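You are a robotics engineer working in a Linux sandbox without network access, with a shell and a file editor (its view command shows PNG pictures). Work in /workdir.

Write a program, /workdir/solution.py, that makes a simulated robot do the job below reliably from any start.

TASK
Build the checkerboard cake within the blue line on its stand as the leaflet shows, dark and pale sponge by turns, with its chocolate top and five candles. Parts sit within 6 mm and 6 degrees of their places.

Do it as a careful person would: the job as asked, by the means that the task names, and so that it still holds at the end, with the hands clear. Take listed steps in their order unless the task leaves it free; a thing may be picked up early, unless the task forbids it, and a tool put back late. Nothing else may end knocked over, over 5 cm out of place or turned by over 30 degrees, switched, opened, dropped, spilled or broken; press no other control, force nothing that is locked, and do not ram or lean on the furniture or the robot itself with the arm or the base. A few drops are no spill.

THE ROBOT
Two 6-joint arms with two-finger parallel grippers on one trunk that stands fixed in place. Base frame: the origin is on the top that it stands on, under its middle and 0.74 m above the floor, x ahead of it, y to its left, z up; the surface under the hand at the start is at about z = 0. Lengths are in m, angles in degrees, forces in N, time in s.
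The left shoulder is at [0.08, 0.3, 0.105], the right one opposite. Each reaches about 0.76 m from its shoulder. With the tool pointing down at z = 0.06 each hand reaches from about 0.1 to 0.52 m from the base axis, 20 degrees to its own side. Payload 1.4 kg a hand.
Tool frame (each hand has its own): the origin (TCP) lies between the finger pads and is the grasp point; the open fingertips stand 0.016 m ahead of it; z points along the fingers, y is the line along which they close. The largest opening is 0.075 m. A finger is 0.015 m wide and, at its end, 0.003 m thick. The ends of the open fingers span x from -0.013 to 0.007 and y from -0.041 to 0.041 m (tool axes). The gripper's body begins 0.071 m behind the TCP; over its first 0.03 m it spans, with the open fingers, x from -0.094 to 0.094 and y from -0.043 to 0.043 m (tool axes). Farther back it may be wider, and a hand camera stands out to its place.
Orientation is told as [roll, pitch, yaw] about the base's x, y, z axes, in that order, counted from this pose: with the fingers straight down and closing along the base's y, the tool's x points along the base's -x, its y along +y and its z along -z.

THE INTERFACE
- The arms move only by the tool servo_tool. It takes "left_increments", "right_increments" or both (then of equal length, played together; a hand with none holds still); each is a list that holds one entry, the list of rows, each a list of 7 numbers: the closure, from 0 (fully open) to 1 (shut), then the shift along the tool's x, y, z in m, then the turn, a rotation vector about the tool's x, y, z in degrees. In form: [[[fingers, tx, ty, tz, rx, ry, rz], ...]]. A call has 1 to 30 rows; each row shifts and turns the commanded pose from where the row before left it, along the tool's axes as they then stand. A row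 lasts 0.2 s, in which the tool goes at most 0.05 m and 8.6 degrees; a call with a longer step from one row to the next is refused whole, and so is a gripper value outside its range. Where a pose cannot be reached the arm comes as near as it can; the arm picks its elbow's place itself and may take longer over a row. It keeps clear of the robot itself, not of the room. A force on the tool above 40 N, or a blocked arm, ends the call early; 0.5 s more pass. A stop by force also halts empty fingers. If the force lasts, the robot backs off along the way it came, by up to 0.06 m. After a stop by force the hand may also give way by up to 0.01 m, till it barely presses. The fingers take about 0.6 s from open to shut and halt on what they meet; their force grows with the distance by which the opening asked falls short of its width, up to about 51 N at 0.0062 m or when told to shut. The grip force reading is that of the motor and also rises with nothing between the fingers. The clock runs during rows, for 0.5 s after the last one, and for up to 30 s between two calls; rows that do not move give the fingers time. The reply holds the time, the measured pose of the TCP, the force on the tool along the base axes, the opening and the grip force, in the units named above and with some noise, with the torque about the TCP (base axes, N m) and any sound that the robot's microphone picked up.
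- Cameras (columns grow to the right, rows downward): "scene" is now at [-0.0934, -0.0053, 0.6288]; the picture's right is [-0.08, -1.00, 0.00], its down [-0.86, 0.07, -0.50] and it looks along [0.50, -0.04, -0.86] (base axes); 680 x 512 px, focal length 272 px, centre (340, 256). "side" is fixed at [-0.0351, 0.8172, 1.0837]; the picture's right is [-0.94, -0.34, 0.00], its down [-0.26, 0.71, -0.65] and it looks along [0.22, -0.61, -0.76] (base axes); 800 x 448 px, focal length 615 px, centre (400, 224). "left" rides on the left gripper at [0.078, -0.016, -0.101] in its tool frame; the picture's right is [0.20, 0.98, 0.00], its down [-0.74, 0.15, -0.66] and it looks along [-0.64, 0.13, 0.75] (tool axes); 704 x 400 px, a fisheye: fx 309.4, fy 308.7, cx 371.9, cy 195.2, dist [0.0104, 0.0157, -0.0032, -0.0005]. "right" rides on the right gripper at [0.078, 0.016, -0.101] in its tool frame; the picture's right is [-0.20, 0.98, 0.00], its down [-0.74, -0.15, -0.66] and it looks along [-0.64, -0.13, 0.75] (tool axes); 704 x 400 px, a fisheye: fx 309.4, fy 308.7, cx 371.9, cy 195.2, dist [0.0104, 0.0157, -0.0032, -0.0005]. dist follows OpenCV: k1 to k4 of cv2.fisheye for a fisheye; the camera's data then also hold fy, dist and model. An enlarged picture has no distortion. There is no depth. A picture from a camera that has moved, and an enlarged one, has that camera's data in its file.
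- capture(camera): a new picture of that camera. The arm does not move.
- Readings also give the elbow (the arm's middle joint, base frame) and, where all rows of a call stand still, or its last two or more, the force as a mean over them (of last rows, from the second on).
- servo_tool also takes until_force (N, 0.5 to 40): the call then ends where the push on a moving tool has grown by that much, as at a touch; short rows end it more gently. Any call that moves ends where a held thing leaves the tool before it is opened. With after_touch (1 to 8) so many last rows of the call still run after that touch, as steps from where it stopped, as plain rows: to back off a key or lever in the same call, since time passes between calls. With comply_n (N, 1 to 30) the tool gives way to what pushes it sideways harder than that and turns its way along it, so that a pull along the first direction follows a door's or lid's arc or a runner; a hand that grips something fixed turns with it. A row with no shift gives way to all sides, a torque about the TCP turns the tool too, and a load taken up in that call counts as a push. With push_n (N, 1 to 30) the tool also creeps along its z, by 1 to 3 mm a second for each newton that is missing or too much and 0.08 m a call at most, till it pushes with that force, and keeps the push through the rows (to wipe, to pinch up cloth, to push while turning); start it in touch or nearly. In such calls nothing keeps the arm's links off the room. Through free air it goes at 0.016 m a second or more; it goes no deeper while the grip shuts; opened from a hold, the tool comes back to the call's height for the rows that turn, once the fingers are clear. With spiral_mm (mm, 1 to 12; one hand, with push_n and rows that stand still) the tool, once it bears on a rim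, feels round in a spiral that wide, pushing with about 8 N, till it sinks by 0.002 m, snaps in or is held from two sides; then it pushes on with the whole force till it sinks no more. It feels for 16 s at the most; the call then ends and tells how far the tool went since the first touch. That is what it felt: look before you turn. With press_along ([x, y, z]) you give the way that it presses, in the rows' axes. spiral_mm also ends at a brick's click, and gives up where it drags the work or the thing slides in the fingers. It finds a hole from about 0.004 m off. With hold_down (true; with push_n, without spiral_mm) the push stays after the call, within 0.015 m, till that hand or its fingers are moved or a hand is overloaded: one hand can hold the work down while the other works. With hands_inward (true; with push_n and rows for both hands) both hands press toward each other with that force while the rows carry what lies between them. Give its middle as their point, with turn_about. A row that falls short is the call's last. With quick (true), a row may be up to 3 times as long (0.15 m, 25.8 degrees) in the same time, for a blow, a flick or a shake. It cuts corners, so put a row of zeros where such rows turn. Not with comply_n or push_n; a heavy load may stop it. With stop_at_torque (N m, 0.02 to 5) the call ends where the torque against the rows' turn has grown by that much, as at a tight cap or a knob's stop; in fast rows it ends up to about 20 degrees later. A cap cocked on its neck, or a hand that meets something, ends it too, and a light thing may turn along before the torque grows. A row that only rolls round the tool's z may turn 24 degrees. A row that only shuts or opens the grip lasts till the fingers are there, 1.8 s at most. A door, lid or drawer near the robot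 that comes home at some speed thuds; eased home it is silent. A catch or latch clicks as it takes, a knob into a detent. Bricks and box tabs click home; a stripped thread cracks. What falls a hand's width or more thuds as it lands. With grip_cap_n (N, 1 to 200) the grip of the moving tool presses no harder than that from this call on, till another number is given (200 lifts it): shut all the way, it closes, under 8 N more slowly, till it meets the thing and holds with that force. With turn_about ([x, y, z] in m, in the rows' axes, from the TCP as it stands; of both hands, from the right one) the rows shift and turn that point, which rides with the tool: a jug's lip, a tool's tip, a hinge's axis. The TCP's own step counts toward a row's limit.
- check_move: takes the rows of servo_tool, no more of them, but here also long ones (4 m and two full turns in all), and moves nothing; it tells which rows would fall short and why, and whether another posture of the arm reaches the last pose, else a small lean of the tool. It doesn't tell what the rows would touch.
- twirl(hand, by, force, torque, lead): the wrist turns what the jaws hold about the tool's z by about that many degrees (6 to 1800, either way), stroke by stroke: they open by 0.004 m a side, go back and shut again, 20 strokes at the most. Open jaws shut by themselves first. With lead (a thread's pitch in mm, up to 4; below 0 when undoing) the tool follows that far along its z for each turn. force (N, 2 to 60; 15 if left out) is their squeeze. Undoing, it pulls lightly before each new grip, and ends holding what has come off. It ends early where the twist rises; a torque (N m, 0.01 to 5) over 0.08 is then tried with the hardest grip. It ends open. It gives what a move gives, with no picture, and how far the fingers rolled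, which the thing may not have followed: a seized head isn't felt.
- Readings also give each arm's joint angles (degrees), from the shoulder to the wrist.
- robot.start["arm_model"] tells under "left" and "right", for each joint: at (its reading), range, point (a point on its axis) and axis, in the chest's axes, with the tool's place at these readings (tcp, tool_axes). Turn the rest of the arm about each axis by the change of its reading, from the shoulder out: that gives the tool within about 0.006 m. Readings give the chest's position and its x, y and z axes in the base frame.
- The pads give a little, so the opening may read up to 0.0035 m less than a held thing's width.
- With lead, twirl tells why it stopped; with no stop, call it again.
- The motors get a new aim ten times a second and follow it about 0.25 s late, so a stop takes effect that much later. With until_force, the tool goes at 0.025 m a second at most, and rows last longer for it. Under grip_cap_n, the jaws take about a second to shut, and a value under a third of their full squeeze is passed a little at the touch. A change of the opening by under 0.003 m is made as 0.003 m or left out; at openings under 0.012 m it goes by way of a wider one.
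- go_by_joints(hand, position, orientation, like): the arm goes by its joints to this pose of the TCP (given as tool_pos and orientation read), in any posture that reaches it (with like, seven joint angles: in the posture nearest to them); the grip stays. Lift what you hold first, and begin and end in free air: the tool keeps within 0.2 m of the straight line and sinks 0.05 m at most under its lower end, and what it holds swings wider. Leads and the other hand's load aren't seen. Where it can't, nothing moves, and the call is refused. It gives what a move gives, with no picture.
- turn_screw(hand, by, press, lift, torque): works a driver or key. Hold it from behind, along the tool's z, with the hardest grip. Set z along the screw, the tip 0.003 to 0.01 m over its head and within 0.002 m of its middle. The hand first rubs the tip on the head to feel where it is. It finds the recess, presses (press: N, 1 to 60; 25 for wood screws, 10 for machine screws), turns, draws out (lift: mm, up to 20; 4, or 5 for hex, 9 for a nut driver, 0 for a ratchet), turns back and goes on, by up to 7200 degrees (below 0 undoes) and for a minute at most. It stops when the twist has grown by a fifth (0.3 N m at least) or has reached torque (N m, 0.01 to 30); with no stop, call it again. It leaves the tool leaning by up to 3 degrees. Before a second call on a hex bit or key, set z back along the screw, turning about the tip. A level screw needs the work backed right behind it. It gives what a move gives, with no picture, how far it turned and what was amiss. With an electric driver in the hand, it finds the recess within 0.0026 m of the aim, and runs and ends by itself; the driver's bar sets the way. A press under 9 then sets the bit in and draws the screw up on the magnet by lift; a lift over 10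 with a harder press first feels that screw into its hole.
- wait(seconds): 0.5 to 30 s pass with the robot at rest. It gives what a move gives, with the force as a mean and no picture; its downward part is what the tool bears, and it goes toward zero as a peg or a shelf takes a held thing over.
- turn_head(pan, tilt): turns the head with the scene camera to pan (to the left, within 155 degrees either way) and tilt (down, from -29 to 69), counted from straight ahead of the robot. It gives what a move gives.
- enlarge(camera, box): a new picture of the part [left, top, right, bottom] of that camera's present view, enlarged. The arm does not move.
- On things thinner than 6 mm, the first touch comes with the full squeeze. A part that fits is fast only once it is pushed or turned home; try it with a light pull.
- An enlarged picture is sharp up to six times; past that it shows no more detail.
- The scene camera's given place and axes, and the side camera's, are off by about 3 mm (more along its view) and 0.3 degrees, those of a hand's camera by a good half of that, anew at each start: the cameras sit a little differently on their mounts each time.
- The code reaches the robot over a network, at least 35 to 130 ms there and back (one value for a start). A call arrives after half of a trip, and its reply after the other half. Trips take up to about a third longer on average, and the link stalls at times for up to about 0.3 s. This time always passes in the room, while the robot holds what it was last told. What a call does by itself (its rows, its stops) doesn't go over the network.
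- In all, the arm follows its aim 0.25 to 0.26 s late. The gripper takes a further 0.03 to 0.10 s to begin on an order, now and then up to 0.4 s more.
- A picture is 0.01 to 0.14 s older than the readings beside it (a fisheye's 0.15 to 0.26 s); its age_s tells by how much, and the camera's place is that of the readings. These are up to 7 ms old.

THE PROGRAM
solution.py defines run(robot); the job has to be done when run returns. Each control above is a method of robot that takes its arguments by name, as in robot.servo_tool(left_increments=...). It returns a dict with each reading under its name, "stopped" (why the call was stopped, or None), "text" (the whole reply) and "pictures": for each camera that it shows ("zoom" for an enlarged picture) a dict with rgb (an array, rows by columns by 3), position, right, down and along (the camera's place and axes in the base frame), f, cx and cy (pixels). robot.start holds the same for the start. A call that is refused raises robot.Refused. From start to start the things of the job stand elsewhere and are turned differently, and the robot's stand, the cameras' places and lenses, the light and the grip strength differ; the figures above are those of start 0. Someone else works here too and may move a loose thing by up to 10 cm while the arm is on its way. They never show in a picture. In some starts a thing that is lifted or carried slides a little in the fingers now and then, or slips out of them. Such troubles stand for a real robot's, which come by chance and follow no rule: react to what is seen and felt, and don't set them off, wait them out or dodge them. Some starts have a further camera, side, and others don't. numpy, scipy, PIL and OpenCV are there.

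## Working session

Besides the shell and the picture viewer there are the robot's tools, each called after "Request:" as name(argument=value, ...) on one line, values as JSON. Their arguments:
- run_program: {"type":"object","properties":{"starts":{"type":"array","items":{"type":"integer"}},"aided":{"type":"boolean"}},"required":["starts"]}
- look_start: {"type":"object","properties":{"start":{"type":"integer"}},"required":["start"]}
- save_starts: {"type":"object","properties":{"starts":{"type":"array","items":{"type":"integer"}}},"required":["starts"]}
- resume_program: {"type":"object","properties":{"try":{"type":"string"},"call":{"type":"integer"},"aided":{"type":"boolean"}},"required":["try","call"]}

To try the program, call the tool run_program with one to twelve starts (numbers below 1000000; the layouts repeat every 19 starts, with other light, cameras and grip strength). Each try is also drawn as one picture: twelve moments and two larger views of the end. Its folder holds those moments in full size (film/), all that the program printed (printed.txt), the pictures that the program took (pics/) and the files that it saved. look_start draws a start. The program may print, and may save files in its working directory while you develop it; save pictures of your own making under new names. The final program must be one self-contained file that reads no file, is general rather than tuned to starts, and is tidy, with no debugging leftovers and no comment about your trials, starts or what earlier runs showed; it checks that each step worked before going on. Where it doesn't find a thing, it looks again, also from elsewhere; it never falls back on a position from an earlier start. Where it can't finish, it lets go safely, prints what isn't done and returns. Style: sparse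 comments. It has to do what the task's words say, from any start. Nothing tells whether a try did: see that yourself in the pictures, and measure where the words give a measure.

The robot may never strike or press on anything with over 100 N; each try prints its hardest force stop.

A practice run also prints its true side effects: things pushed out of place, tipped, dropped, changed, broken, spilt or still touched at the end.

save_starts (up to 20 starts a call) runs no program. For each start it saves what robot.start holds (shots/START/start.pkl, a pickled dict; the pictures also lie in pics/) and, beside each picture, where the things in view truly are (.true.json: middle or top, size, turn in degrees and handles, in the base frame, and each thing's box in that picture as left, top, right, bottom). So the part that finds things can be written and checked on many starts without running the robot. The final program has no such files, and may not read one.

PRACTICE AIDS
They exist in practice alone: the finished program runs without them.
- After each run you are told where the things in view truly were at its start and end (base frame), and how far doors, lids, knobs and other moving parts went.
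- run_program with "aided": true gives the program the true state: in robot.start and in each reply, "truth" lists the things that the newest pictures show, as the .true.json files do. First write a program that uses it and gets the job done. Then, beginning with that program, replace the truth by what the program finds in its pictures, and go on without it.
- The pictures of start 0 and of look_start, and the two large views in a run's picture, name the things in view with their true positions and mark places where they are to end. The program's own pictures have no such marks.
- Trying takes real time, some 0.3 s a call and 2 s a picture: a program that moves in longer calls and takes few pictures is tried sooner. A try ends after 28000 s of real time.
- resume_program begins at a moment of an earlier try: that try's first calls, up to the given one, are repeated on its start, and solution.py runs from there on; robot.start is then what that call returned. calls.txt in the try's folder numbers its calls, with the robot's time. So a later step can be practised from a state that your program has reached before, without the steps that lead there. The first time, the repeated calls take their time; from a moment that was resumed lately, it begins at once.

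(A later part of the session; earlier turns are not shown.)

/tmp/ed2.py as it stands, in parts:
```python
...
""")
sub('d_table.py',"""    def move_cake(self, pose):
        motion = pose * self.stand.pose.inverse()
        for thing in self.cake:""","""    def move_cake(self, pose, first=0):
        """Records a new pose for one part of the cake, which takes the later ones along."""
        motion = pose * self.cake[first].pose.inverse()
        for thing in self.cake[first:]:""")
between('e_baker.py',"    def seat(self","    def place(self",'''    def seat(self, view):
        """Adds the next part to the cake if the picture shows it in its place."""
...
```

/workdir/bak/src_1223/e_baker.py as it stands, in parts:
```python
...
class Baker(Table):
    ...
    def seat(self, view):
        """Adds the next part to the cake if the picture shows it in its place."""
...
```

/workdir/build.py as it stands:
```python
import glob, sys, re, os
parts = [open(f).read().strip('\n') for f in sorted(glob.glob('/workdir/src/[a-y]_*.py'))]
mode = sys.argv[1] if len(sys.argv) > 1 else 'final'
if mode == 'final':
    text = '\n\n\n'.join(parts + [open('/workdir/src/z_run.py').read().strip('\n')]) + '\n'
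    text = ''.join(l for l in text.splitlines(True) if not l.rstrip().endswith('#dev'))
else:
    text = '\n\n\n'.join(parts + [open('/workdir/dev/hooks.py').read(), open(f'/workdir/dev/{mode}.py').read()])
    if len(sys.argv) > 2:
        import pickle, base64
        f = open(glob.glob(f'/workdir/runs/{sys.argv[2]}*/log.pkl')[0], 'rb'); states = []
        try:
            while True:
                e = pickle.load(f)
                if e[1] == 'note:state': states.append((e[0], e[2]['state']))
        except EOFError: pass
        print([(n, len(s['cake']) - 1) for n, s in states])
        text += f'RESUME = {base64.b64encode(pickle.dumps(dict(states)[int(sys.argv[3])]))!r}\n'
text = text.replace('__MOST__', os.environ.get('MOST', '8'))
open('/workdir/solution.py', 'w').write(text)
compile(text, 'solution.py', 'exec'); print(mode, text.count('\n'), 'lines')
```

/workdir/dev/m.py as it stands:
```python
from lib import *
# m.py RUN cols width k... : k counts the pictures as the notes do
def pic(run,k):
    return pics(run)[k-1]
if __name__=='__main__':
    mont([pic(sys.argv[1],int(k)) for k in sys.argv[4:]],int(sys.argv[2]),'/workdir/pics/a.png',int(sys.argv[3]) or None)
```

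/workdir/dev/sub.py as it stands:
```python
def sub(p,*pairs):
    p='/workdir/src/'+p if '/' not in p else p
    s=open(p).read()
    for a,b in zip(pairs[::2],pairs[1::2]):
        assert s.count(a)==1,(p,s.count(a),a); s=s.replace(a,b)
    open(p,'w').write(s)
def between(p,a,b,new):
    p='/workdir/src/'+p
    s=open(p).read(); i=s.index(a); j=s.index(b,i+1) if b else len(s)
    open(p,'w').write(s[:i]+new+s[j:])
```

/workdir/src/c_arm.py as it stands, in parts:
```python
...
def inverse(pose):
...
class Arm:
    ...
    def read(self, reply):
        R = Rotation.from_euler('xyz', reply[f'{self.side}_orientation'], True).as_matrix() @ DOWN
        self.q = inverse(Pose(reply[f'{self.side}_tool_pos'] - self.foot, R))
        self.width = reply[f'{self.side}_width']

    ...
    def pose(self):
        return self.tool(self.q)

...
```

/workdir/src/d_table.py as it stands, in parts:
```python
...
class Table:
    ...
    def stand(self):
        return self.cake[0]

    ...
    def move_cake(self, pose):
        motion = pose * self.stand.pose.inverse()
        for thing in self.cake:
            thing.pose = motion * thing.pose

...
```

```bash
cd /workdir; python3 - <<'E'
s=open('/tmp/ed2.py').read()
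a=s.index("sub('d_table.py',\"\"\"    def move_cake")
b=s.index("between('e_baker.py',\"    def seat(self\"")
new='''sub('d_table.py',"""    def move_cake(self, pose):
        motion = pose * self.stand.pose.inverse()
        for thing in self.cake:""",\'\'\'    def move_cake(self, pose, first=0):
        """Records a new pose for one part of the cake, which takes the later ones along."""
        motion = pose * self.cake[first].pose.inverse()
        for thing in self.cake[first:]:\'\'\')
'''
open('/tmp/ed2.py','w').write(s[:a]+new+s[b:])
E
cd dev; PYTHONPATH=/workdir/dev python3 /tmp/ed2.py; cd ..; cat src/c_arm.py src/d_table.py
```

```text
# ---------------------------------------------------------------- arms

SHOULDER, LINKS, ELBOW = (0.02, 0.105), np.array([0.264, 0.2523, 0.074]), 13.75
WRIST = np.array([-0.044, 0, -0.1663])
LIMITS = np.array([[-125, -70, 30, -80, -70, -112], [125, 110, 168, 83, 70, 112]])
SHAKE = np.outer([0.4, -0.35, 0.3, -0.25, 0.2, -0.15, 0.1, 0], [1, 1, -1.3, 1.5, 1.5, 1.5])
OPEN = 0.0755
# Cuts through a finger: place along the tool's z, extent along x, thickness.
FINGER = [(0.016, -0.004, 0.007, 0.003), (0., -0.013, 0.007, 0.006), (-0.03, -0.03, 0.004, 0.018),
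          (-0.05, -0.055, 0., 0.028), (-0.07, -0.085, -0.002, 0.028)]
PAD = np.array([0.001, 0, 0.011])
TIP = np.array([0.006, 0.0015, 0.016])
# How far off the readings may be: the joints (degrees) and the arm's foot (m).
DOUBT = np.array([1, 1, 1.5, 3, 3, 3, 0.004, 0.004, 0.004])


def skeleton(q):
    """Shoulder, elbow, forearm's end and wrist, from the arm's foot."""
    slopes = np.radians(np.cumsum(q[1:4]) - [0, ELBOW, 0])
    r = np.cumsum(np.r_[SHOULDER[0], LINKS * np.sin(slopes)])
    z = np.cumsum(np.r_[SHOULDER[1], LINKS * np.cos(slopes)])
    return np.c_[r * np.cos(np.radians(q[0])), r * np.sin(np.radians(q[0])), z]


def forward(q):
    R = turn(UP * np.radians(q[0])) @ Rotation.from_euler('YXZ', [sum(q[1:4]) - 180, *q[4:]], True).as_matrix() @ DOWN
    return Pose(skeleton(q)[-1] - R @ WRIST, R)


def inverse(pose):
    wrist = pose.at(WRIST)
    swing = heading(wrist)
    pitch, yaw, roll = Rotation.from_matrix(turn(-UP * np.radians(swing)) @ pose.R @ DOWN).as_euler('YXZ', True)
    a, b, c = LINKS
    r = norm(wrist[:2]) + c * np.sin(np.radians(pitch)) - SHOULDER[0]
    z = wrist[2] + c * np.cos(np.radians(pitch)) - SHOULDER[1]
    bend = np.arccos(np.clip((r * r + z * z - a * a - b * b) / (2 * a * b), -1, 1))
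    shoulder = np.degrees(np.arctan2(r, z) - np.arctan2(b * np.sin(bend), a + b * np.cos(bend)))
    elbow = np.degrees(bend) + ELBOW
    return np.array([swing, shoulder, elbow, 180 + pitch - shoulder - elbow, yaw, roll])


def box(xs, ys, zs):
    return np.array([[x, y, z] for z in zs for x in xs for y in ys], float)


def hand_blocks(width):
    """Convex blocks that make up the fingers and the gripper's body, in the tool's axes."""
    blocks = []
    for side in (1, -1):
        cuts = [box((x0, x1), side * (width / 2 + np.array([0, t])), [z]) for z, x0, x1, t in FINGER]
        blocks += [np.vstack(pair) for pair in zip(cuts, cuts[1:])]
    half = max(0.045, width / 2 + 0.03)
    return blocks + [box((-0.094, 0.006), (-half, half), (-0.1, -0.066))]


class Arm:
    """One arm, with a model of how its true pose differs from its readings."""

    def __init__(self, robot, side):
        self.robot, self.side = robot, side
        self.foot = np.r_[np.add(robot.start['arm_model'][side]['point'][0], robot.start['chest position'])[:2], 0]
        self.error, self.sightings = np.zeros(len(DOUBT)), []
        self.closure, self.held, self.squash, self.bias = 0., None, None, np.zeros(3)
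        self.read(robot.start)
        self.aim, self.sent, self.slack = self.q, self.q, np.zeros(6)
        self.mount = forward(self.q).shifted(self.foot).inverse() * camera_pose(robot.start['pictures'][side])
        self.lens = self.mount
        self.gain = white_balance(View(robot.start['pictures'][side]), self.pose.p[1])

    def read(self, reply):
        R = Rotation.from_euler('xyz', reply[f'{self.side}_orientation'], True).as_matrix() @ DOWN
        self.q = inverse(Pose(reply[f'{self.side}_tool_pos'] - self.foot, R))
        self.width = reply[f'{self.side}_width']

    def tool(self, q, error=None):
        error = self.error if error is None else error
        return forward(q + error[:6]).shifted(self.foot + error[6:])

    @property
    def pose(self):
        return self.tool(self.q)

    @property
    def load(self):
        return self.held.put(self.pose * self.held.pose)

    def solve(self, pose, spare=0.):
        """The joint readings that put the tool there, or None."""
        q = inverse(pose.shifted(-self.foot - self.error[6:])) - self.error[:6]
        return q if (q > LIMITS[0] + spare).all() and (q < LIMITS[1] - spare).all() else None

    def reach(self, pose):
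        q = self.solve(pose, -2)
        if q is None:
            raise Trouble(f'the {self.side} hand cannot reach its goal')
        return q

    def points(self, width):
        """Points on the fingers, the body and the camera, in the tool's axes."""
        blocks = hand_blocks(width)
        stalk = np.linspace([0, 0, -0.09], self.mount.p, 5)
        camera = self.mount.at(box((-0.015, 0.015), (-0.015, 0.015), (-0.028, 0.002)))
        return np.vstack([np.linspace(b[:4], b[4:], 3).reshape(-1, 3) for b in blocks] + [stalk, camera])

    def blocks(self):
        joints = np.vstack([0 * UP, skeleton(self.q + self.error[:6])]) + self.foot
        cube = box(*[(-0.02, 0.02)] * 3)
        links = [np.vstack([a + cube, b + cube]) for a, b in zip(joints, [*joints[1:], self.pose.at(WRIST * [1, 0, 0.6])])]
        return links + [self.pose.at(b) for b in (*hand_blocks(self.width), self.points(self.width)[-13:])]

    def view(self, picture, margin):
        aside = (forward(self.q).shifted(self.foot) * self.mount).inverse() * camera_pose(picture)
        view = View(picture, self.gain, self.pose * self.lens * aside)
        view.cover([self.pose.at(block) for block in hand_blocks(self.width)], margin)
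        return view

    def look(self, *close):
        """A picture from the hand and, if any things are named, an enlarged one of these."""
        picture = self.robot.capture(camera=self.side)['pictures'][self.side]
        self.q = inverse((camera_pose(picture) * self.mount.inverse()).shifted(-self.foot))
        views = [self.view(picture, 0.002)]
        if close:
            uv = views[0].project(np.vstack([thing.hull() for thing in close]))
            size = np.array(views[0].free.shape[::-1])
            box = [*np.clip(uv.min(0) - 20, 0, size - 60), *np.clip(uv.max(0) + 20, 60, size)]
            reply = self.robot.enlarge(camera=self.side, box=[int(v) for v in box])
            views.append(self.view(reply['pictures']['zoom'], 0.0005))
        return views

    def find_tips(self, views):
        """Corrects the camera's place on the hand by where the open fingertips stand in these pictures."""
        view, light = views[-1], np.max([view.image[..., 1] for view in views], 0)
        tips = (TIP + [0, self.width / 2, 0]) * [[1, 1, 1], [1, -1, 1]]
        across = []
        for uv in view.project(self.pose.at(tips)):
            window = uv + np.stack(np.meshgrid(*[np.arange(-15, 15, 0.25)] * 2), -1)
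            patch = sample(light, window)
            dark = patch < (np.percentile(patch, 4) + np.median(patch[:16])) / 2
            row = len(dark) - np.argmin(dark.sum(1)[::-1] >= 12)
            if row == len(dark):
                return
            ray = view.rays(window[row][dark[row]].mean(0)) @ self.pose.R
            across.append(np.eye(3) - np.outer(ray, ray))
        place = np.linalg.solve(sum(across), sum(m @ tip for m, tip in zip(across, tips)))
        note('  tips', (place - self.mount.p) * 1e3, [round(norm(m @ (tip - place)) * 1e3, 2) for m, tip in zip(across, tips)])  #dev
        if norm(place - self.mount.p) < 0.009 and norm(across[0] @ (tips[0] - place)) < 0.0008:
            self.lens = Pose(place, self.mount.R)

    def learn(self):
        """Refines the model with the sightings of level things whose places are known."""

        def misses(x):
            rows = []
            for q, seen, true, tilt in self.sightings:
                pose = self.tool(q, x * DOUBT) * self.lens * seen
                rows += [(pose.p - true) / [0.002, 0.002, 0.0015], pose.axis[:2] / tilt]
            rows = np.concatenate(rows)
            return np.r_[rows / (1 + rows ** 2 / 9) ** 0.3, x]

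        if self.sightings:
            self.error = least_squares(misses, self.error / DOUBT, max_nfev=12).x * DOUBT

    def play(self, path, **options):
        """Runs through these joint angles, one a row, and comes to rest."""
        self.aim = path[-1]
        path = np.array([*path, self.aim, self.aim]) - self.slack
        for part in np.split(path, range(30, len(path), 30)):
            poses = [forward(q) for q in (self.sent, *part)]
            steps = [a.inverse() * b for a, b in zip(poses, poses[1:])]
            rows = [[self.closure, *s.p.tolist(), *np.degrees(turn_vector(s.R)).tolist()] for s in steps]
            reply = self.robot.servo_tool(**{f'{self.side}_increments': [rows]}, **options)
            self.read(reply)
            self.sent = part[-1]
            if reply['stopped']:
                self.aim, self.sent, self.slack = self.q, self.q, np.zeros(6)
                raise Trouble(f'the {self.side} arm was stopped: {reply["stopped"]}')

    def steps(self, goals, pace):
        """Rows from the present aim through these joint angles, at most `pace` metres each."""
        path = [self.aim]
        for goal in goals:
            poses = [forward(q) for q in np.linspace(path[-1], goal, 7)]
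            rate = max(max(norm(b.p - a.p) / pace, norm(turn_vector(a.R.T @ b.R)) / min(4 * pace, 0.13))
                       for a, b in zip(poses, poses[1:]))
            path += list(np.linspace(path[-1], goal, int(6 * rate) + 2)[1:])
        return path[1:]

    def line(self, goal, pace=0.012):
        start = self.tool(self.aim)
        count = int(norm(goal.p - start.p) / 0.02) + 1
        return self.steps([self.reach(start.towards(goal, share)) for share in np.linspace(0, 1, count + 1)[1:]], pace)

    def move(self, goal, pace=0.012):
        self.play(self.line(goal, pace))

    def settle(self, goal, within=0.001):
        """Moves in a line and ends with a fading shake, which frees the joints from their friction."""
        for _ in range(4):
            path = self.line(goal)
            self.play([*path, *(path[-1] + SHAKE)])
            miss = norm((self.pose.p - goal.p) * [1, 1, 0.4])
            note('    off', (self.pose.p - goal.p) * 1e3, self.q - self.aim, self.slack)  #dev
            self.slack = np.clip(self.slack + (0.4 if miss < 0.0015 else 0.6) * (self.q - self.aim), -2.5, 2.5)
            if miss < within:
                break

    def ease(self, step, sway=0., pace=0.002, shake=0.5):
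        """Shifts the tool slowly, with a tremble against friction and a circling that lets a part find its hole."""
        start, count = self.tool(self.aim), int(norm(step) / pace) + 1
        path = []
        for k in range(1, count + 7):
            size = min(k / 2, 1, (count + 6 - k) / 6)
            shift = min(k / count, 1) * step + size * sway * spokes(5)[k % 5]
            path.append(self.reach(start.shifted(shift)) + size * shake * SHAKE[0] * (-1) ** k)
        self.play(path)
        note('    eased', (self.pose.p - start.p - step) * 1e3, self.q - self.aim)  #dev

    def raised(self, q, level):
        """The same pose at this height, leaning out as far as the reach demands."""
        pose = self.tool(q)
        out = unit((pose.p - self.foot) * [1, 1, 0])
        for lean in np.radians(np.arange(0, 60, 2.)):
            p = np.r_[pose.p[:2], max(level, pose.p[2])] - 0.1 * lean * out * (norm(pose.p - self.foot) > 0.4)
            lifted = self.solve(Pose(p, turn(lean * np.cross(out, UP)) @ pose.R), -2)
            if lifted is not None:
                return lifted
        return q

    def fingers(self, width, force=None):
        """Opens or shuts the fingers and waits till they stand still."""
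        self.closure = float(np.clip(1 - width / OPEN, 0, 1))
        for _ in range(4):
            before = self.width
            rows = {f'{self.side}_increments': [[[self.closure, 0, 0, 0, 0, 0, 0]] * 4]}
            self.read(self.robot.servo_tool(**rows, **({'grip_cap_n': force} if force else {})))
            if min(abs(self.width - before), abs(self.width - width)) < 0.0012:
                break
# ---------------------------------------------------------------- the table

LAYERS = [[('large', a), ('small', b), ('round', a)] for a, b in (('dark', 'pale'), ('pale', 'dark'), ('dark', 'pale'))]
PARTS = [*LAYERS[0], *LAYERS[1], *LAYERS[2], ('top', 'dark')] + [('candle', None)] * 5


class Table:
    """Keeps the map of the table and moves the arms over it."""

    def __init__(self, robot):
        self.robot = robot
        self.arms = [Arm(robot, side) for side in ('right', 'left')]
        self.head = robot.start['pictures']['scene']
        self.gain = white_balance(View(self.head), 0.)
        self.loose, self.spots, self.stray, self.tries = [], [], None, 0
        self.cake, self.found = [Thing('stand', None, Pose([0.42, -0.15, PLATE_Z]))], False
        self.posts = [Thing('post', None, Pose(p)) for p in (0 * UP, *(arm.foot for arm in self.arms))]

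    @property
    def stand(self):
        return self.cake[0]

    def others(self, *skip):
        return [thing for thing in self.loose + self.cake if thing not in skip]

    def room(self, points, *skip):
        """The least distance of these points from the board, the leaflet and all things but the skipped ones."""
        x, _, z = points.T
        middle = self.stand.pose.p[0]
        gaps = [z.min(), np.hypot(np.maximum(middle - 0.21 - x, 0), np.maximum(z - BOARD_Z, 0)).min(),
                (middle + np.minimum(0.13 + 0.55 * z, 0.2) - x).min()]
        for thing in self.others(*skip) + self.posts:
            near = points[norm(points[:, :2] - thing.pose.p[:2]) < thing.radius + 0.08]
            gaps += [thing.gap(near).min()] if len(near) else []
        return min(gaps)

    def travel(self, arm, goal, margin=0.02):
        """Takes the hand to these joint angles, over whatever lies between."""
        points = arm.points(arm.width)
        if arm.held:
            points = np.vstack([points, arm.held.hull()])
        low = min(arm.tool(q).p[2] for q in (arm.aim, goal))
        best = None
        for level in np.arange(low, 0.32, 0.015):
            ends = [arm.raised(q, level) for q in (arm.aim, goal)]
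            count = int(abs(ends[1] - ends[0]).max() / 2) + 2
            gap = min(self.room(arm.tool(q).at(points)) for q in np.linspace(*ends, count))
            if best is None or gap > best[0]:
                best = gap, ends
            if gap >= margin + 0.015 * bool(arm.held):
                break
        arm.play(arm.steps([*best[1], goal], 0.02 if arm.held else 0.035))

    def park(self, arm, swing=40., reach=0.27):
        """Holds the hand high, turned outward by `swing` degrees."""
        swing *= np.sign(arm.foot[1])
        pose = Pose(arm.foot, turn(UP * np.radians(swing))) * Pose([reach, 0, 0.23], attitude(0, 38))
        goal = arm.solve(pose, -2)
        if abs(goal - arm.aim).max() > 6:
            self.travel(arm, goal, 0.04 if self.found else 0.15)

    def scene(self, centre, span):
        """An enlarged picture from the head of the place within `span` of `centre`."""
        ray = centre - self.head['position']
        self.robot.turn_head(pan=float(heading(ray)), tilt=float(min(angle(ray, ray * [1, 1, 0]), 68)))
        half = min(self.head['f'] * span / norm(ray), 330)
        cx, cy = self.head['cx'], self.head['cy']
        box = [int(v) for v in (cx - half, cy - 0.75 * half, cx + half, cy + 0.75 * half)]
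        view = View(self.robot.enlarge(camera='scene', box=box)['pictures']['zoom'], self.gain)
        view.cover([block for arm in self.arms for block in arm.blocks()])
        return view

    def missing(self):
        wanted = PARTS[len(self.cake) - 1:]
        for thing in self.loose:
            wanted.remove((thing.kind, thing.tone))
        return wanted

    def inspect(self, arm, point, twist=0.):
        """A picture of this point from the hand, held well above it."""
        ray = (point - arm.foot) * [1, 1, 0]
        height = max(0.16, max(thing.hull()[:, 2].max() for thing in self.cake) + 0.07)
        for reach in np.arange(np.clip(norm(ray) - 0.035, 0.28, 0.45), 0.2, -0.02):
            for lean in range(16, 50, 4):
                goal = arm.solve(Pose(arm.foot + unit(ray) * reach + height * UP, attitude(heading(ray) + twist, lean)))
                if goal is not None:
                    self.travel(arm, goal, 0.035)
                    return arm.look()[0]
        raise Trouble(f'the {arm.side} hand cannot get a view')

    def fit_cake(self, views, place, hiding=(), shift=0.005):
        """Fits the outside of the cake, thought to stand level at this place, to the pictures."""
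        level = Pose(place) * self.stand.pose.inverse()
        outer, inner = [], list(hiding)
        for thing in self.cake:
            (outer if thing.kind in ('stand', 'large', 'top') else inner).append(thing.put(level * thing.pose))
        return Fit(views, outer, inner, shift, 0.7)

    def move_cake(self, pose, first=0):
        """Records a new pose for one part of the cake, which takes the later ones along."""
        motion = pose * self.cake[first].pose.inverse()
        for thing in self.cake[first:]:
            thing.pose = motion * thing.pose

    def find_cake(self):
        """Finds the stand, and what is on it, from the head."""
        for swing in (40, 0, -30):
            for arm in self.arms:
                self.park(arm, swing)
            for y in (0, 0.3, -0.3, 0.6):
                centre = np.array([0.38, self.stand.pose.p[1] + y, PLATE_Z])
                view = self.scene(centre, 0.28)
                places = [p for _, p in candidates(view, 'stand', None, centre, 0.25, PLATE_Z)]
                for place in [self.stand.pose.p] * self.found + places:
                    fit = self.fit_cake([view], place, shift=0.015)
                    note('  stand', fit.quality, fit.count, fit.pose.p * 1e3)  #dev
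                    if fit.quality > 0.6 and fit.count > 80:
                        self.move_cake(levelled(fit.pose, view.eye, PLATE_Z))
                        self.gain, self.found = white_balance(view, fit.pose.p[1]), True
                        return
        raise Trouble('the stand is nowhere to be seen')

    def scan(self, centre):
        """The loose parts in one picture from the head, as (score, thing)."""
        view = self.scene(centre, 0.28)
        view.cover([thing.hull() for thing in self.cake + [self.stray] if thing])
        found = []
        for kind, tone in set(PARTS[len(self.cake) - 1:]):
            if kind == 'candle':
                for score, thing in upright_candles(view, centre, 0.25, RACK_Z):
                    fit = fit_part([view], thing, self.cake, 0.002, 1.)
                    note('  candle?', thing.pose.p * 1e3, score, fit.quality, fit.count)  #dev
                    found += [(100 * score, thing)] * (fit.count > 20)
                continue
            for fit in detect(view, kind, tone, centre, 0.25, [BOARD_Z], self.cake):
                pose = fit.pose
                if angle(pose.axis, UP) < 5:
                    pose = levelled(pose, view.eye, BOARD_Z if pose.p[0] > self.stand.pose.p[0] - 0.2 else 0.)
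                if self.room(pose.p[None] + 0.03 * UP) > 0 and abs(fit.pose.p[2] - 0.015) < 0.035:
                    found.append((fit.quality * fit.count * (2 if kind == 'round' else 1), fit.things[0].put(pose)))
        return found

    def survey(self):
        """Maps the loose parts anew, moving the arms out of the line of sight till all have been seen well."""
        self.loose, found = [], [(1e4, self.stray)] * bool(self.stray)
        for arm in self.arms:
            self.park(arm)
        rounds = [(None, 0, 0, y) for y in (0, 0.3, -0.3)]
        rounds += [(arm, *place, np.sign(arm.foot[1]) * 0.3) for arm in self.arms for place in ((-50, 0.42), (0, 0.27))]
        for index, (arm, swing, reach, y) in enumerate(rounds):
            if arm:
                self.park(arm, swing, reach)
            self.loose = []
            found += self.scan(np.array([0.32, self.stand.pose.p[1] + y, 0.02]))
            weakest = 1000
            for score, thing in sorted(found, key=lambda f: -f[0]):
                apart = all(norm((thing.pose.p - other.pose.p)[:2]) > 0.7 * max(thing.radius + other.radius, 0.03)
                            for other in self.loose)
                if apart and (thing.kind, thing.tone) in self.missing():
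                    self.loose.append(thing)
                    weakest = min(weakest, score)
            note('survey', index, len(self.missing()), weakest)  #dev
            if not self.missing() and weakest > 60:
                break
        for arm in self.arms:
            self.park(arm)
        self.spots = self.spots or [thing.pose.p for thing in self.loose if abs(thing.pose.p[2] - BOARD_Z) < 1e-6]
        for t in self.loose: note(' ', t, t.pose.p * 1e3, angle(t.pose.axis, UP), miss(t))  #dev

    def calibrate(self, arm):
        """Compares what the hand's camera sees of the larger things with the map, from several poses."""
        marks = [self.stand] + [thing for thing in self.loose if thing.kind != 'candle' and thing.pose.axis[2] > 0.9999]
        large = sorted((mark for mark in marks if mark.radius > 0.06), key=lambda m: norm(m.pose.p - arm.foot))
        views = []
        for mark, twist in [(mark, twist) for mark in large[:3] for twist in (-25, 25)]:
            view = self.inspect(arm, mark.pose.p, twist)
            views.append(view)
            span = 0.025 if len(arm.sightings) > 3 else 0.06
            for thing in marks:
                if angle(thing.pose.p - view.eye, view.pose.axis) < 40:
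                    feet = thing.pose.p[2] + np.array([0, -0.25, 0.25]) * span
                    fits = detect(view, thing.kind, thing.tone, thing.pose.p, span, feet, self.others(thing), 1)
                    if fits and fits[0].quality > 0.6 and fits[0].count > 50:
                        seen = view.pose.inverse() * fits[0].pose
                        arm.sightings.append((arm.q, seen, thing.pose.p, 0.006 + 3 * fits[0].spread[3:5].max()))
                        note('  learn', thing, fits[0].quality, fits[0].count, (fits[0].pose.p - thing.pose.p) * 1e3, np.degrees(fits[0].pose.axis[:2]))  #dev
            arm.learn()
        arm.find_tips(views)
        arm.learn()
        note('calibrated', arm.side, arm.error * np.repeat([1, 1e3], [6, 3]))  #dev
        if len(arm.sightings) < 3:
            arm.sightings = []
            raise Trouble(f'the {arm.side} hand camera does not find the parts')
```

```bash
cd /workdir; cat src/e_baker.py src/z_run.py
```

```text
# ---------------------------------------------------------------- the job

Hold = namedtuple('Hold', 'height ready width asked force free')
# Height of the pads over the part's foot; opening on the way in, on the part and as asked; force; opening to let go.
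# Large rings are taken by the wall, small ones from inside, and rounds by their upper half, which stays above the ring.
HOLDS = {'large': Hold(0.0085, 0.043, 0.0233, 0., 9., 0.033), 'small': Hold(0.0105, 0.012, 0.030, 0.035, 200., 0.018),
         'round': Hold(0.0195, 0.066, 0.0468, 0.0382, 6., 0.053), 'top': Hold(0.0125, 0.058, 0.0388, 0., 6., 0.048),
         'candle': Hold(0.048, 0.03, 0.0078, 0., 8., 0.02)}
# Heights over a part's place: where it is lined up, then the stops on its way down. It is let go at the last.
STOPS = {'large': (0.007, -0.001), 'small': (0.033, 0.016, 0.001), 'round': (0.031, 0.016), 'top': (0.007, -0.001),
         'candle': (0.022, 0.01, 0.003)}
EASE = {'large': (0., 0.002), 'small': (0., 0.002), 'round': (0.0015, 0.0008), 'top': (0., 0.002), 'candle': (0.0006, 0.0012)}
SOFT = ('large', 'round', 'top')
NESTED = ('small', 'round', 'candle')
LIFT = 0.04
LEVEL = np.array([0.002, 0.002, 1e-5])
SPINS = np.arange(-180, 180, 12)
Plan = namedtuple('Plan', 'cost arm thing grip')


class Baker(Table):
    """Plans the grips and moves the parts."""

    def grips(self, kind):
        """Tool poses that hold this kind of part, in the part's axes, each with its cost."""
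        for lean in range(0, 48, 4):
            for side in (np.mean(SPONGE[kind]) * np.array([1, -1]) if kind == 'large' else [0]):
                yield Pose([0, side, HOLDS[kind].height], attitude(0, lean)) * Pose(-PAD), ((lean - 12) / 14) ** 2

    def approach(self, arm, thing, pose, grip, spins, width, watched=False):
        """The easiest spin of the grip about the thing at this pose, as (cost, grip), or None."""
        options, points, spare = [], arm.points(max(width, HOLDS[thing.kind].width)), 0 if arm.held else 3
        for spin in spins:
            tool = pose.spun(spin) * grip
            if abs(wrap(heading(tool.axis - tool.R[:, 0]) - heading(pose.p - arm.foot))) < 110:
                joints = [arm.solve(tool, spare), arm.solve(tool.shifted(LIFT * pose.axis), spare - 1.5)]
                if joints[0] is not None and joints[1] is not None:
                    parallax = angle(pose.p - self.head['position'], pose.p - tool.at(arm.lens.p))
                    cost = ((joints[0][4:] / [25, 60]) ** 2).sum() + ramp(joints[0][2], 60, 30)
                    options.append((cost + 2 * watched * ramp(parallax, 28, 8), tool))
        best = None
        for cost, tool in sorted(options, key=lambda option: option[0]):
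            if best and cost > best[0]:
                break
            cost += 8 * ramp(self.room(tool.shifted(0.01 * UP).at(points), thing), 0.011, 0.002) ** 2
            if (not best or cost < best[0]) and self.room(tool.at(points), thing) > 0.001:
                best = cost, pose.inverse() * tool
        return best

    def arrival(self, arm, thing, grip, goal):
        """The easiest way to stand at the goal with the thing in this grip, as (cost, grip), or None."""
        spins = np.arange(5) * 72 if thing.kind == 'top' else SPINS
        return self.approach(arm, thing, goal, grip, spins, HOLDS[thing.kind].free, thing.kind != 'small')

    def plan(self, thing, goal):
        """The easiest way to bring the thing to this goal in one go."""
        plans = [Plan(np.inf, None, thing, None)]
        for arm in self.arms:
            for grip, cost in self.grips(thing.kind):
                pick = self.approach(arm, thing, thing.pose, grip, SPINS, HOLDS[thing.kind].ready)
                place = pick and self.arrival(arm, thing, pick[1], goal)
                if place:
                    plans.append(Plan(cost + pick[0] + place[0] + (not arm.sightings), arm, thing, pick[1]))
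        return min(plans, key=lambda plan: plan.cost)

    def free_spots(self, thing):
        """Places on the board where parts have lain and where this one would fit now, the nearest first."""
        spots = [Pose(p) for p in sorted(self.spots, key=lambda p: norm(p - thing.pose.p))]
        return [spot for spot in spots if all(norm((spot.p - other.pose.p)[:2]) > thing.radius + other.radius + 0.012
                                              for other in self.others(thing))]

    def route(self, thing, goal):
        """The easiest way to the goal, as (cost, plan, the spot where the thing is put down on the way, or None)."""
        direct = self.plan(thing, goal)
        routes = [(direct.cost, direct, None)]
        for spot in self.free_spots(thing) if direct.cost > 5 else []:
            first = self.plan(thing, spot)
            if first.arm:
                pose, thing.pose = thing.pose, spot
                routes.append((first.cost + self.plan(thing, goal).cost + 3, first, spot))
                thing.pose = pose
        return min(routes, key=lambda route: route[0])

    def locate(self, arm, thing, tilt, first=False):
        """Measures a thing where it is expected."""
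        guess, shift = thing, 0.003 if thing.kind == 'candle' else 0.008
        views = arm.look(*[thing] * (thing.kind == 'candle' and not first))
        if thing.kind == 'candle' and first:
            for _, seen in upright_candles(views[0], thing.pose.p, 0.02, thing.pose.p[2])[:1]:
                guess = seen
        fit = fit_part(views, guess, self.others(thing), shift, tilt)
        note('  locate', thing, fit.quality, fit.count, (fit.pose.p - thing.pose.p) * 1e3, np.degrees(fit.pose.axis[:2]), fit.spread[:3] * 1e3, miss(fit.things[0]))  #dev
        if fit.quality < 0.45 or fit.count < 25:
            raise Trouble(f'the {thing} is not where it was')
        R = align(thing.pose.axis, fit.pose.axis) @ thing.pose.R
        thing.pose = fit.pose if thing.kind == 'top' else Pose(fit.pose.p, R)

    def watch(self, arm, *also):
        """Pictures of the held part. A candle is too slim to be measured without enlarging."""
        return arm.look(*[arm.load, *also] * (arm.held.kind == 'candle'))

    def check_hold(self, arm, views, first=False, sunk=False):
        """Measures how the thing sits in the fingers, in which it may have slid or swung.

        Too little is seen of a part that has sunk into its hole to search for it: it is only followed.
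        """
        kind = arm.held.kind
        good = 0.6 if kind in ('top', 'candle') else 0.7

        def attempt(change, shift, tilt, wind=True):
            held = arm.held.put(arm.pose * Pose(PAD) * change * Pose(-PAD) * arm.held.pose)
            return fit_part(views, held, self.others(), shift, tilt, arm.pose, arm.squash, wind)

        steady = kind in ('round', 'candle') and not first
        fit = attempt(Pose(0 * UP), *((0.0006, 2.) if steady else (0.002, 4.)), first)
        if not sunk and (fit.quality < good or norm(fit.pose.p - arm.load.pose.p) > (0.0008 if steady else 0.002)):
            sag = -0.005 * arm.pose.R[2]
            droop = np.array([np.sign(arm.held.pose.p[1]), 0, 0] if kind == 'large' else [0, 1, 0])
            angles = (0, 10, 25, 45, 70, 90) if kind == 'large' else (0, 8, -8, 20, -20, 35, -35)
            fits = [attempt(Pose(sag * (a == 0 or kind == 'large'), turn(np.radians(a) * droop)), 0.003, 8.) for a in angles]
            note('  slid?', fit.quality, fit.count, [(round(f.quality, 2), int(f.count)) for f in fits])  #dev
            best = max(fits, key=lambda fit: fit.quality ** 2 * fit.count)
            fit = best if best.quality ** 2 * best.count > 1.15 * fit.quality ** 2 * fit.count else fit
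        note('  held', fit.quality, fit.count, (arm.pose.local(fit.pose.p) - arm.held.pose.p) * 1e3, np.degrees(fit.pose.axis[:2]), fit.spread[:3] * 1e3, arm.width * 1e3, fit.squash, miss(fit.things[0]))  #dev
        if (fit.quality < 0.5 * good or fit.count < 15) and not (sunk and kind == 'round'):
            raise Trouble(f'the {arm.held} is not seen in the hand')
        arm.held.pose, arm.squash = arm.pose.inverse() * fit.pose, fit.squash

    def holding(self, arm):
        width = HOLDS[arm.held.kind].width
        return 0.026 < arm.width < 0.0335 if arm.held.kind == 'small' else 0.6 * width - 0.0012 < arm.width < width + 0.004

    def pick(self, arm, thing, grip):
        hold = HOLDS[thing.kind]
        tilt = 6. if thing.kind == 'small' or thing.pose.axis[2] < 0.9999 else 1.5 if thing.kind == 'candle' else 0.7
        for other in self.arms:
            if other is not arm:
                self.park(other)
        if not arm.sightings:
            self.calibrate(arm)
        arm.closure = 1 - hold.ready / OPEN
        self.travel(arm, arm.reach((thing.pose * grip).shifted(LIFT * thing.pose.axis)))
        for height in (0.026, 0):
            self.locate(arm, thing, tilt, height > 0)
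            arm.settle((thing.pose * grip).shifted(height * thing.pose.axis), 0.0012 + height / 20)
        self.locate(arm, thing, tilt)
        if norm(arm.pose.p - thing.pose.at(grip.p)) > 0.005:
            raise Trouble(f'the fingers are not around the {thing}')
        arm.fingers(hold.asked, hold.force)
        note('  gripped', arm.width * 1e3, Log.me.last[arm.side + '_grip_force'])  #dev
        self.loose.remove(thing)
        self.stray = None
        arm.held, arm.bias = thing.put(arm.pose.inverse() * thing.pose), np.zeros(3)
        arm.squash = min(arm.width / hold.width, 0.92) if thing.kind in SOFT else None
        if not self.holding(arm):
            raise Trouble(f'the fingers missed the {thing}')
        arm.move(arm.tool(arm.aim).shifted(0.03 * thing.pose.axis))
        self.check_hold(arm, self.watch(arm), True)
        slid = arm.held.pose.at(hold.height * UP) - grip.local(hold.height * UP)
        note('  slid', slid * 1e3)  #dev
        if norm(slid) > 0.008 and thing.kind != 'candle':
            raise Trouble(f'the {thing} has slid in the fingers')

    def release(self, arm):
        """Lets go, backs off and returns the thing at the pose where it was left."""
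        thing = arm.load
        arm.fingers(HOLDS[thing.kind].free)
        self.back_off(arm)
        return thing

    def back_off(self, arm):
        arm.held = None
        arm.play(arm.steps([arm.raised(arm.aim, arm.pose.p[2] + h) for h in (0.018, 0.035)], 0.012))

    def set_down(self, arm, spots):
        """Puts the held thing on the first of these spots that the hand can reach, as level as it can."""
        grip = arm.held.pose.inverse()
        tilt = align(UP, arm.load.pose.axis)
        for share in (0, 0.3, 0.6, 1):
            for spot in spots:
                thing = arm.held.put(Pose(spot.p, turn(share * turn_vector(tilt))))
                goal = thing.pose.shifted((spot.p[2] - thing.hull()[:, 2].min()) * UP)
                way = self.arrival(arm, arm.held, grip, goal.shifted(0.003 * UP))
                if way:
                    self.travel(arm, arm.reach((goal * way[1]).shifted(0.03 * UP)))
                    with suppress(Trouble):
                        self.check_hold(arm, self.watch(arm))
                    arm.ease((spot.p[2] - arm.load.hull()[:, 2].min()) * UP, pace=0.003)
                    thing = self.release(arm)
                    self.loose.append(thing.put(Pose(np.r_[thing.pose.p[:2], spot.p[2]], align(thing.pose.axis, UP) @ thing.pose.R)))
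                    return
        raise Trouble(f'there is no place to put the {arm.held} down')

    def goal(self):
        """Where the next part belongs. The candles go in from the far side on."""
        index, level = len(self.cake) - 1, self.stand.pose.R
        kind = PARTS[index][0]
        if kind == 'candle':
            holes = self.cake[10].pose.at(HOLES - HOLE_DEPTH * UP)
            foot = min((arm.foot for arm in self.arms), key=lambda foot: norm(foot - self.stand.pose.p))
            empty = [hole for hole in holes if all(norm(hole - candle.pose.p) > 0.02 for candle in self.cake[11:])]
            return Pose(max(empty, key=lambda hole: norm(hole - foot)), level)
        if kind in ('small', 'round'):
            return Pose(self.cake[-1].pose.p, level)
        return self.stand.pose * Pose(index // 3 * LAYER * UP)

    def check_cake(self, views, hiding):
        """Measures where the cake is, and where the part that takes the next one lies within it."""
        fit = self.fit_cake(views, self.stand.pose.p, hiding)
        note('  cake', fit.quality, fit.count, (fit.pose.p - self.stand.pose.p) * 1e3, np.degrees(fit.pose.axis[:2]), fit.spread[:3] * 1e3, miss(fit.things[0]))  #dev
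        if fit.quality < 0.4:
            raise Trouble('the cake is not where it was')
        self.move_cake(fit.pose)
        last = self.cake[:11][-1]
        if last.kind in ('large', 'small', 'top'):
            fit = Fit(views, [last], hiding + self.others(last), LEVEL, 0.01, COARSE[1:])
            note('  last', fit.quality, fit.count, (fit.pose.p - last.pose.p) * 1e3, 'rel', self.stand.pose.local(fit.pose.p) * 1e3, heading(fit.pose.R[:, 0]), fit.spread[:3] * 1e3, miss(fit.things[0]))  #dev
            if fit.quality > 0.4:
                self.move_cake(fit.pose, self.cake.index(last))

    def top_layer(self):
        """The sponges that are open to view."""
        return self.cake[(len(self.cake) - 2) // 3 * 3 + 1:] if 1 < len(self.cake) < 11 else []

    def seat(self, view):
        """Adds the next part to the cake if the picture shows it in its place."""
        kind, tone = PARTS[len(self.cake) - 1]
        goal, nested = self.goal(), kind in NESTED
        shift = np.array([0.0003, 0.0003, 0.005] if nested else [0.004, 0.004, 0.0006])
        fit = fit_part([view], Thing(kind, tone, goal), self.others(), shift, 3.)
        off = goal.local(fit.pose.p)
        askew = max(angle(fit.pose.axis, goal.axis), abs(heading(goal.R.T @ fit.pose.R[:, 0])) * (kind == 'top'))
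        self.cake.append(fit.things[0].put(Pose(goal.at(off * [1, 1, 0]), align(fit.pose.axis, goal.axis) @ fit.pose.R)))
        shares = [colour_share(view, part, self.others(part)) for part in self.top_layer()]
        note('  seat', fit.quality, fit.count, off * 1e3, askew, np.array(shares) * 100, miss(fit.things[0]))  #dev
        placed = norm(off) < (0.004 if nested else min(0.002 + 0.0008 * self.tries, 0.0045)) and askew < (6 if nested else 3)
        if placed and fit.quality > (0.25 if nested else 0.5) and min(shares, default=1) > 0.9:
            self.tries = 0
            return True
        self.cake.pop()
        return False

    def find_place(self, views, load):
        """Where the pictures show the place for this held part."""
        self.check_cake(views, [load])
        if load.kind == 'candle':
            fit = Fit(views[-1:], [Thing('hole', None, self.goal())], [load, *self.cake[11:]], LEVEL / 2, 0.01, FINE[2:])
            note('  hole', fit.quality, fit.count, (fit.pose.p - self.goal().p) * 1e3)  #dev
            if fit.quality > 0.5 and fit.count > 20:
                return fit.pose
        return self.goal()

    def measure(self, arm, sunk=False):
        """The poses of the held part and of its place, from one and the same view."""
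        views = self.watch(arm, Thing('hole', None, self.goal()))
        self.check_hold(arm, views, sunk=sunk)
        load = arm.load.put(squashed(arm.pose, arm.squash or 1) * arm.load.pose)
        return arm.load.pose, self.find_place(views, load).shifted(-arm.bias)

    def cross_check(self, arm, held, goal):
        """Corrects the place by a picture from the head, above all along the hand camera's line of sight."""
        view, record = self.scene(goal.p + 0.02 * UP, 0.13), [thing.pose for thing in self.cake]
        load = arm.held.put(squashed(arm.pose, arm.squash or 1) * held)
        with suppress(Trouble):
            shift = self.find_place([view], load).p - goal.p
            seen = arm.held.put(held.shifted(shift))
            for _ in range(2):
                fit = fit_part([view], seen, self.others(), 0.002, 0.5, arm.pose.shifted(shift), arm.squash)
                seen = fit.things[0]
            ray, sight = unit(held.p - view.eye), unit(held.p - arm.pose.at(arm.lens.p))
            across = np.eye(3) - np.outer(ray, ray)
            gap = across @ (seen.pose.p - held.p - shift)
            doubt = np.outer(sight, sight) + np.eye(3) * (0.02 if load.kind in NESTED else 0.4)
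            step = doubt @ across @ np.linalg.solve(across @ doubt @ across + 0.015 * np.eye(3), gap)
            note('  cross', fit.quality, fit.count, 'gap', gap * 1e3, 'step', step * 1e3, 'parallax', angle(ray, sight), fit.squash)  #dev
            if fit.quality > 0.5 and fit.count > 25 and norm(arm.bias + step) < 0.006:
                arm.bias, goal = arm.bias + step, goal.shifted(-step)
        for thing, pose in zip(self.cake, record):
            thing.pose = pose
        return goal

    def line_up(self, arm, hover):
        kind = arm.held.kind
        within = 0.0007 if kind in ('round', 'candle') else 0.0009
        for attempt in range(8):
            held, goal = self.measure(arm)
            if attempt == 1 and kind != 'small':
                goal = self.cross_check(arm, held, goal)
            error = goal.local(held.p) - hover * UP
            R = goal.spun(72 * round(heading(held.R[:, 0]) / 72)).R if kind == 'top' else align(held.axis, goal.axis) @ held.R
            askew = np.degrees(norm(turn_vector(held.R.T @ R)))
            note(' error', error * 1e3, askew, true_rel(arm.load, self))  #dev
            if attempt and norm(error[:2]) < within * (1 + attempt / 6) and abs(error[2]) < 0.003 and askew < 1.5 + attempt / 6:
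                return held, goal
            arm.settle(Pose(goal.at(hover * UP), R) * arm.held.pose.inverse(), 0.8 * within)
        raise Trouble(f'the {arm.held} cannot be lined up')

    def lower(self, arm, held, goal):
        """Lowers the lined-up part and tells whether it can be let go there."""
        kind = arm.held.kind
        _, *stops = STOPS[kind]
        for stop in stops + 2 * stops[-1:]:
            height = stop
            if kind == 'round':
                # The fingertips must be able to open above the ring.
                tips = held.local(arm.pose.at(arm.points(arm.width)))[:, 2].min()
                height = max(stop, LAYER + 0.004 - tips)
            arm.ease(goal.at(height * UP) - held.p, *EASE[kind])
            try:
                held, goal = self.measure(arm, kind in NESTED)
            except Trouble:
                return False
            *aside, above = goal.local(held.p) - height * UP
            tilt = angle(held.axis, goal.axis)
            note(' down', (goal.local(held.p) - height * UP) * 1e3, tilt, height * 1e3, true_rel(arm.load, self))  #dev
            if above > 0.006 or norm(aside) > 0.003 or tilt > (2.6 if kind == 'round' else 6) or height > stop + 0.004:
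                return False
            if stop == stops[-1] and -0.003 < above < (0.002 if kind == 'round' else 0.0035):
                return True
        return False

    def place(self, arm):
        hover, *stops = STOPS[arm.held.kind]
        goal = self.goal()
        way = self.arrival(arm, arm.held, arm.held.pose.inverse(), goal.shifted((max(stops[-1], 0) + 0.003) * UP))
        if not way:
            raise Trouble(f'the {arm.held} cannot be put in its place as it is held')
        self.travel(arm, arm.reach((goal * way[1]).shifted((hover + 0.018) * UP)))
        for _ in range(4):
            if self.lower(arm, *self.line_up(arm, hover)):
                thing = self.release(arm)
                self.tries += 1
                self.loose.append(thing)
                view = self.inspect(arm, goal.p)
                self.loose.remove(thing)
                self.check_cake([view], [thing.put(self.goal())])
                if not self.seat(view):
                    raise Trouble(f'the {thing} has not stayed in its place')
                return
            lift = hover + 0.004 - self.goal().local(arm.load.pose.p)[2]
            arm.move(arm.tool(arm.aim).shifted(max(lift, 0.005) * UP))
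        raise Trouble(f'the {arm.held} does not go down into its place')

    def add(self):
        """Fetches the next part and puts it in its place, or on a spot from where it can be put there."""
        kind, tone = PARTS[len(self.cake) - 1]
        goal = self.goal().shifted(max(STOPS[kind][-1], 0) * UP)
        things = [self.stray] if self.stray else [thing for thing in self.loose if (thing.kind, thing.tone) == (kind, tone)]
        routes = [self.route(thing, goal) for thing in things]
        cost, plan, spot = min(routes, key=lambda route: route[0], default=(np.inf, None, None))
        if cost == np.inf:
            raise Trouble(f'no {Thing(kind, tone, goal)} is within reach')
        note('PLAN', plan.thing, plan.arm.side, cost, 'lean', angle(plan.grip.axis, -UP), spot and spot.p)  #dev
        self.pick(plan.arm, plan.thing, plan.grip)
        if spot:
            self.set_down(plan.arm, [spot])
        else:
            self.place(plan.arm)

    def free_hands(self):
        for arm in self.arms:
            if arm.held and self.holding(arm):
                self.set_down(arm, self.free_spots(arm.load))
            elif arm.held:
                self.release(arm)
            elif arm.pose.p[2] < 0.08:
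                self.back_off(arm)

    def find_stray(self, view):
        """The next part, if it lies on the stand or on the cake, but not in its place."""
        kind, tone = PARTS[len(self.cake) - 1]
        if kind == 'candle':
            return None
        goal = self.goal().p
        feet = goal[2] + LAYER * np.array([0.5, 1] if kind in NESTED else [0])
        for fit in detect(view, kind, tone, goal, 0.08, feet, self.cake, 3, 12.):
            thing = fit.things[0]
            note('  stray?', fit.quality, fit.count, (fit.pose.p - goal) * 1e3, angle(fit.pose.axis, UP), miss(thing))  #dev
            if abs(fit.pose.p[2] - feet[0]) < 0.03 and (kind == 'top' or colour_share(view, thing, self.cake) > 0.8):
                flat = angle(fit.pose.axis, UP) < 4 and abs(fit.pose.p[2] - feet[-1]) < 0.01
                return thing.put(levelled(fit.pose, view.eye, feet[-1])) if flat else thing

    def review(self):
        """Compares the record of the cake with a close picture from the head."""
        view = self.scene(self.stand.pose.p + 0.05 * UP, 0.14)
        self.loose, self.stray = [], None
        with suppress(Trouble):
            self.check_cake([view], [])
        self.move_cake(levelled(self.stand.pose, view.eye, PLATE_Z))
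        for candle in self.cake[11:]:
            fit = fit_part([view], candle, self.others(candle), 0.001, 3.)
            hole = Fit([view], [Thing('hole', None, candle.pose)], (), LEVEL / 2, 0.01, FINE[1:])
            note('  review', fit.quality, fit.count, (fit.pose.p - candle.pose.p) * 1e3, angle(fit.pose.axis, UP), 'hole', hole.quality, hole.count)  #dev
            if fit.quality < 0.25 and hole.quality > 0.6:
                self.cake.remove(candle)
        if self.done or self.seat(view):
            return
        self.stray = self.find_stray(view)
        for part in self.top_layer():
            share = colour_share(view, part, self.others(part) + [self.stray] * bool(self.stray))
            note('  review', part, share)  #dev
            if share < 0.5 and not self.stray:
                del self.cake[self.cake.index(part):]
                self.stray = self.find_stray(view)
                break

    def take_stock(self):
        """Frees the hands and finds out how things stand."""
        self.free_hands()
        self.find_cake()
        self.review()
        if not self.done:
            self.survey()

    @property
    def done(self):
        return len(self.cake) > len(PARTS)
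def run(robot):
    baker = Baker(robot)
    for _ in range(14):
        try:
            baker.take_stock()
            if baker.done:
                print('The cake is finished.')
                return
            while not baker.done:
                baker.add()
        except (Trouble, robot.Refused) as trouble:
            print(f'Setback: {trouble}.')
    try:
        baker.free_hands()
        for arm in baker.arms:
            baker.park(arm)
    except (Trouble, robot.Refused) as trouble:
        print(f'The hands could not be cleared: {trouble}.')
    print('Not done:', ', '.join(str(Thing(*part, None)) for part in PARTS[len(baker.cake) - 1:]) or 'the last check')
```

```bash
cd /workdir; MOST=3 python3 build.py x_full; cd dev; cat t24.py; timeout 500 python3 t24.py 2>&1 | tail -60
```

```text
x_full 1499 lines
from m import *
# survey pictures: candle confirmation
for run,ns in (('026_start0',(2,3,312)),('026_start3',(2,3)),('026_start8',(2,)),('026_start14',(2,))):
    for f in [pic(run,n) for n in range(5,11) if 'zoom' in pic(run,n)][:4]+([pic(run,312)] if run=='026_start0' else []):
        v=View(loadpic(f)); v.gain=white_balance(v,-.1); c=v.eye+v.pose.axis*(.02-v.eye[2])/v.pose.axis[2]
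        print(f[-25:],[(round(float(s),2),round(float(fit.quality),2),int(fit.count)) for s,t in upright_candles(v,c,.25,RACK_Z) for fit in [fit_part([v],t,(),.002,1.)]])
_start0/pics/005_zoom.png [(1.1, 0.15, 16), (1.07, 0.21, 25), (1.04, 0.76, 88), (0.98, 0.76, 88), (0.95, 0.75, 90), (0.95, 0.79, 94), (0.94, 0.74, 89)]
_start0/pics/007_zoom.png [(1.07, 0.1, 11), (1.06, 0.17, 21)]
_start0/pics/009_zoom.png [(1.06, 0.18, 21), (1.06, 0.13, 14), (1.0, 0.79, 87), (0.94, 0.79, 90), (0.92, 0.69, 76), (0.89, 0.69, 75), (0.87, 0.76, 89)]
_start0/pics/012_zoom.png []
_start0/pics/897_zoom.png [(0.54, 0.07, 6)]
_start3/pics/005_zoom.png [(1.19, 0.18, 20), (1.18, 0.21, 25), (0.93, 0.66, 72), (0.93, 0.77, 87), (0.88, 0.75, 89), (0.84, 0.76, 85), (0.83, 0.76, 88)]
_start3/pics/007_zoom.png [(1.16, 0.1, 11), (1.13, 0.18, 22)]
_start3/pics/009_zoom.png [(1.18, 0.12, 13), (1.17, 0.2, 23), (0.93, 0.77, 88), (0.88, 0.77, 86), (0.88, 0.78, 91), (0.83, 0.67, 74), (0.77, 0.79, 91)]
_start3/pics/012_zoom.png []
_start8/pics/005_zoom.png [(1.03, 0.8, 91), (1.0, 0.19, 23), (0.99, 0.78, 86), (0.98, 0.76, 86), (0.98, 0.06, 7), (0.96, 0.76, 87), (0.9, 0.78, 90)]
_start8/pics/007_zoom.png [(1.06, 0.17, 20), (1.05, 0.11, 12)]
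_start8/pics/009_zoom.png [(0.99, 0.09, 9), (0.99, 0.19, 22), (0.98, 0.74, 83), (0.96, 0.75, 85), (0.96, 0.72, 84), (0.9, 0.66, 73), (0.89, 0.77, 90)]
_start8/pics/012_zoom.png []
start14/pics/005_zoom.png [(1.15, 0.08, 9), (1.07, 0.14, 16), (0.94, 0.76, 84), (0.93, 0.77, 85), (0.9, 0.66, 73), (0.89, 0.73, 81), (0.86, 0.75, 82)]
start14/pics/007_zoom.png [(1.19, 0.09, 9), (1.11, 0.17, 21)]
start14/pics/009_zoom.png [(1.13, 0.09, 10), (1.02, 0.13, 16), (0.93, 0.79, 87), (0.88, 0.72, 80), (0.87, 0.81, 90), (0.85, 0.77, 87), (0.83, 0.65, 72)]
start14/pics/012_zoom.png []
```

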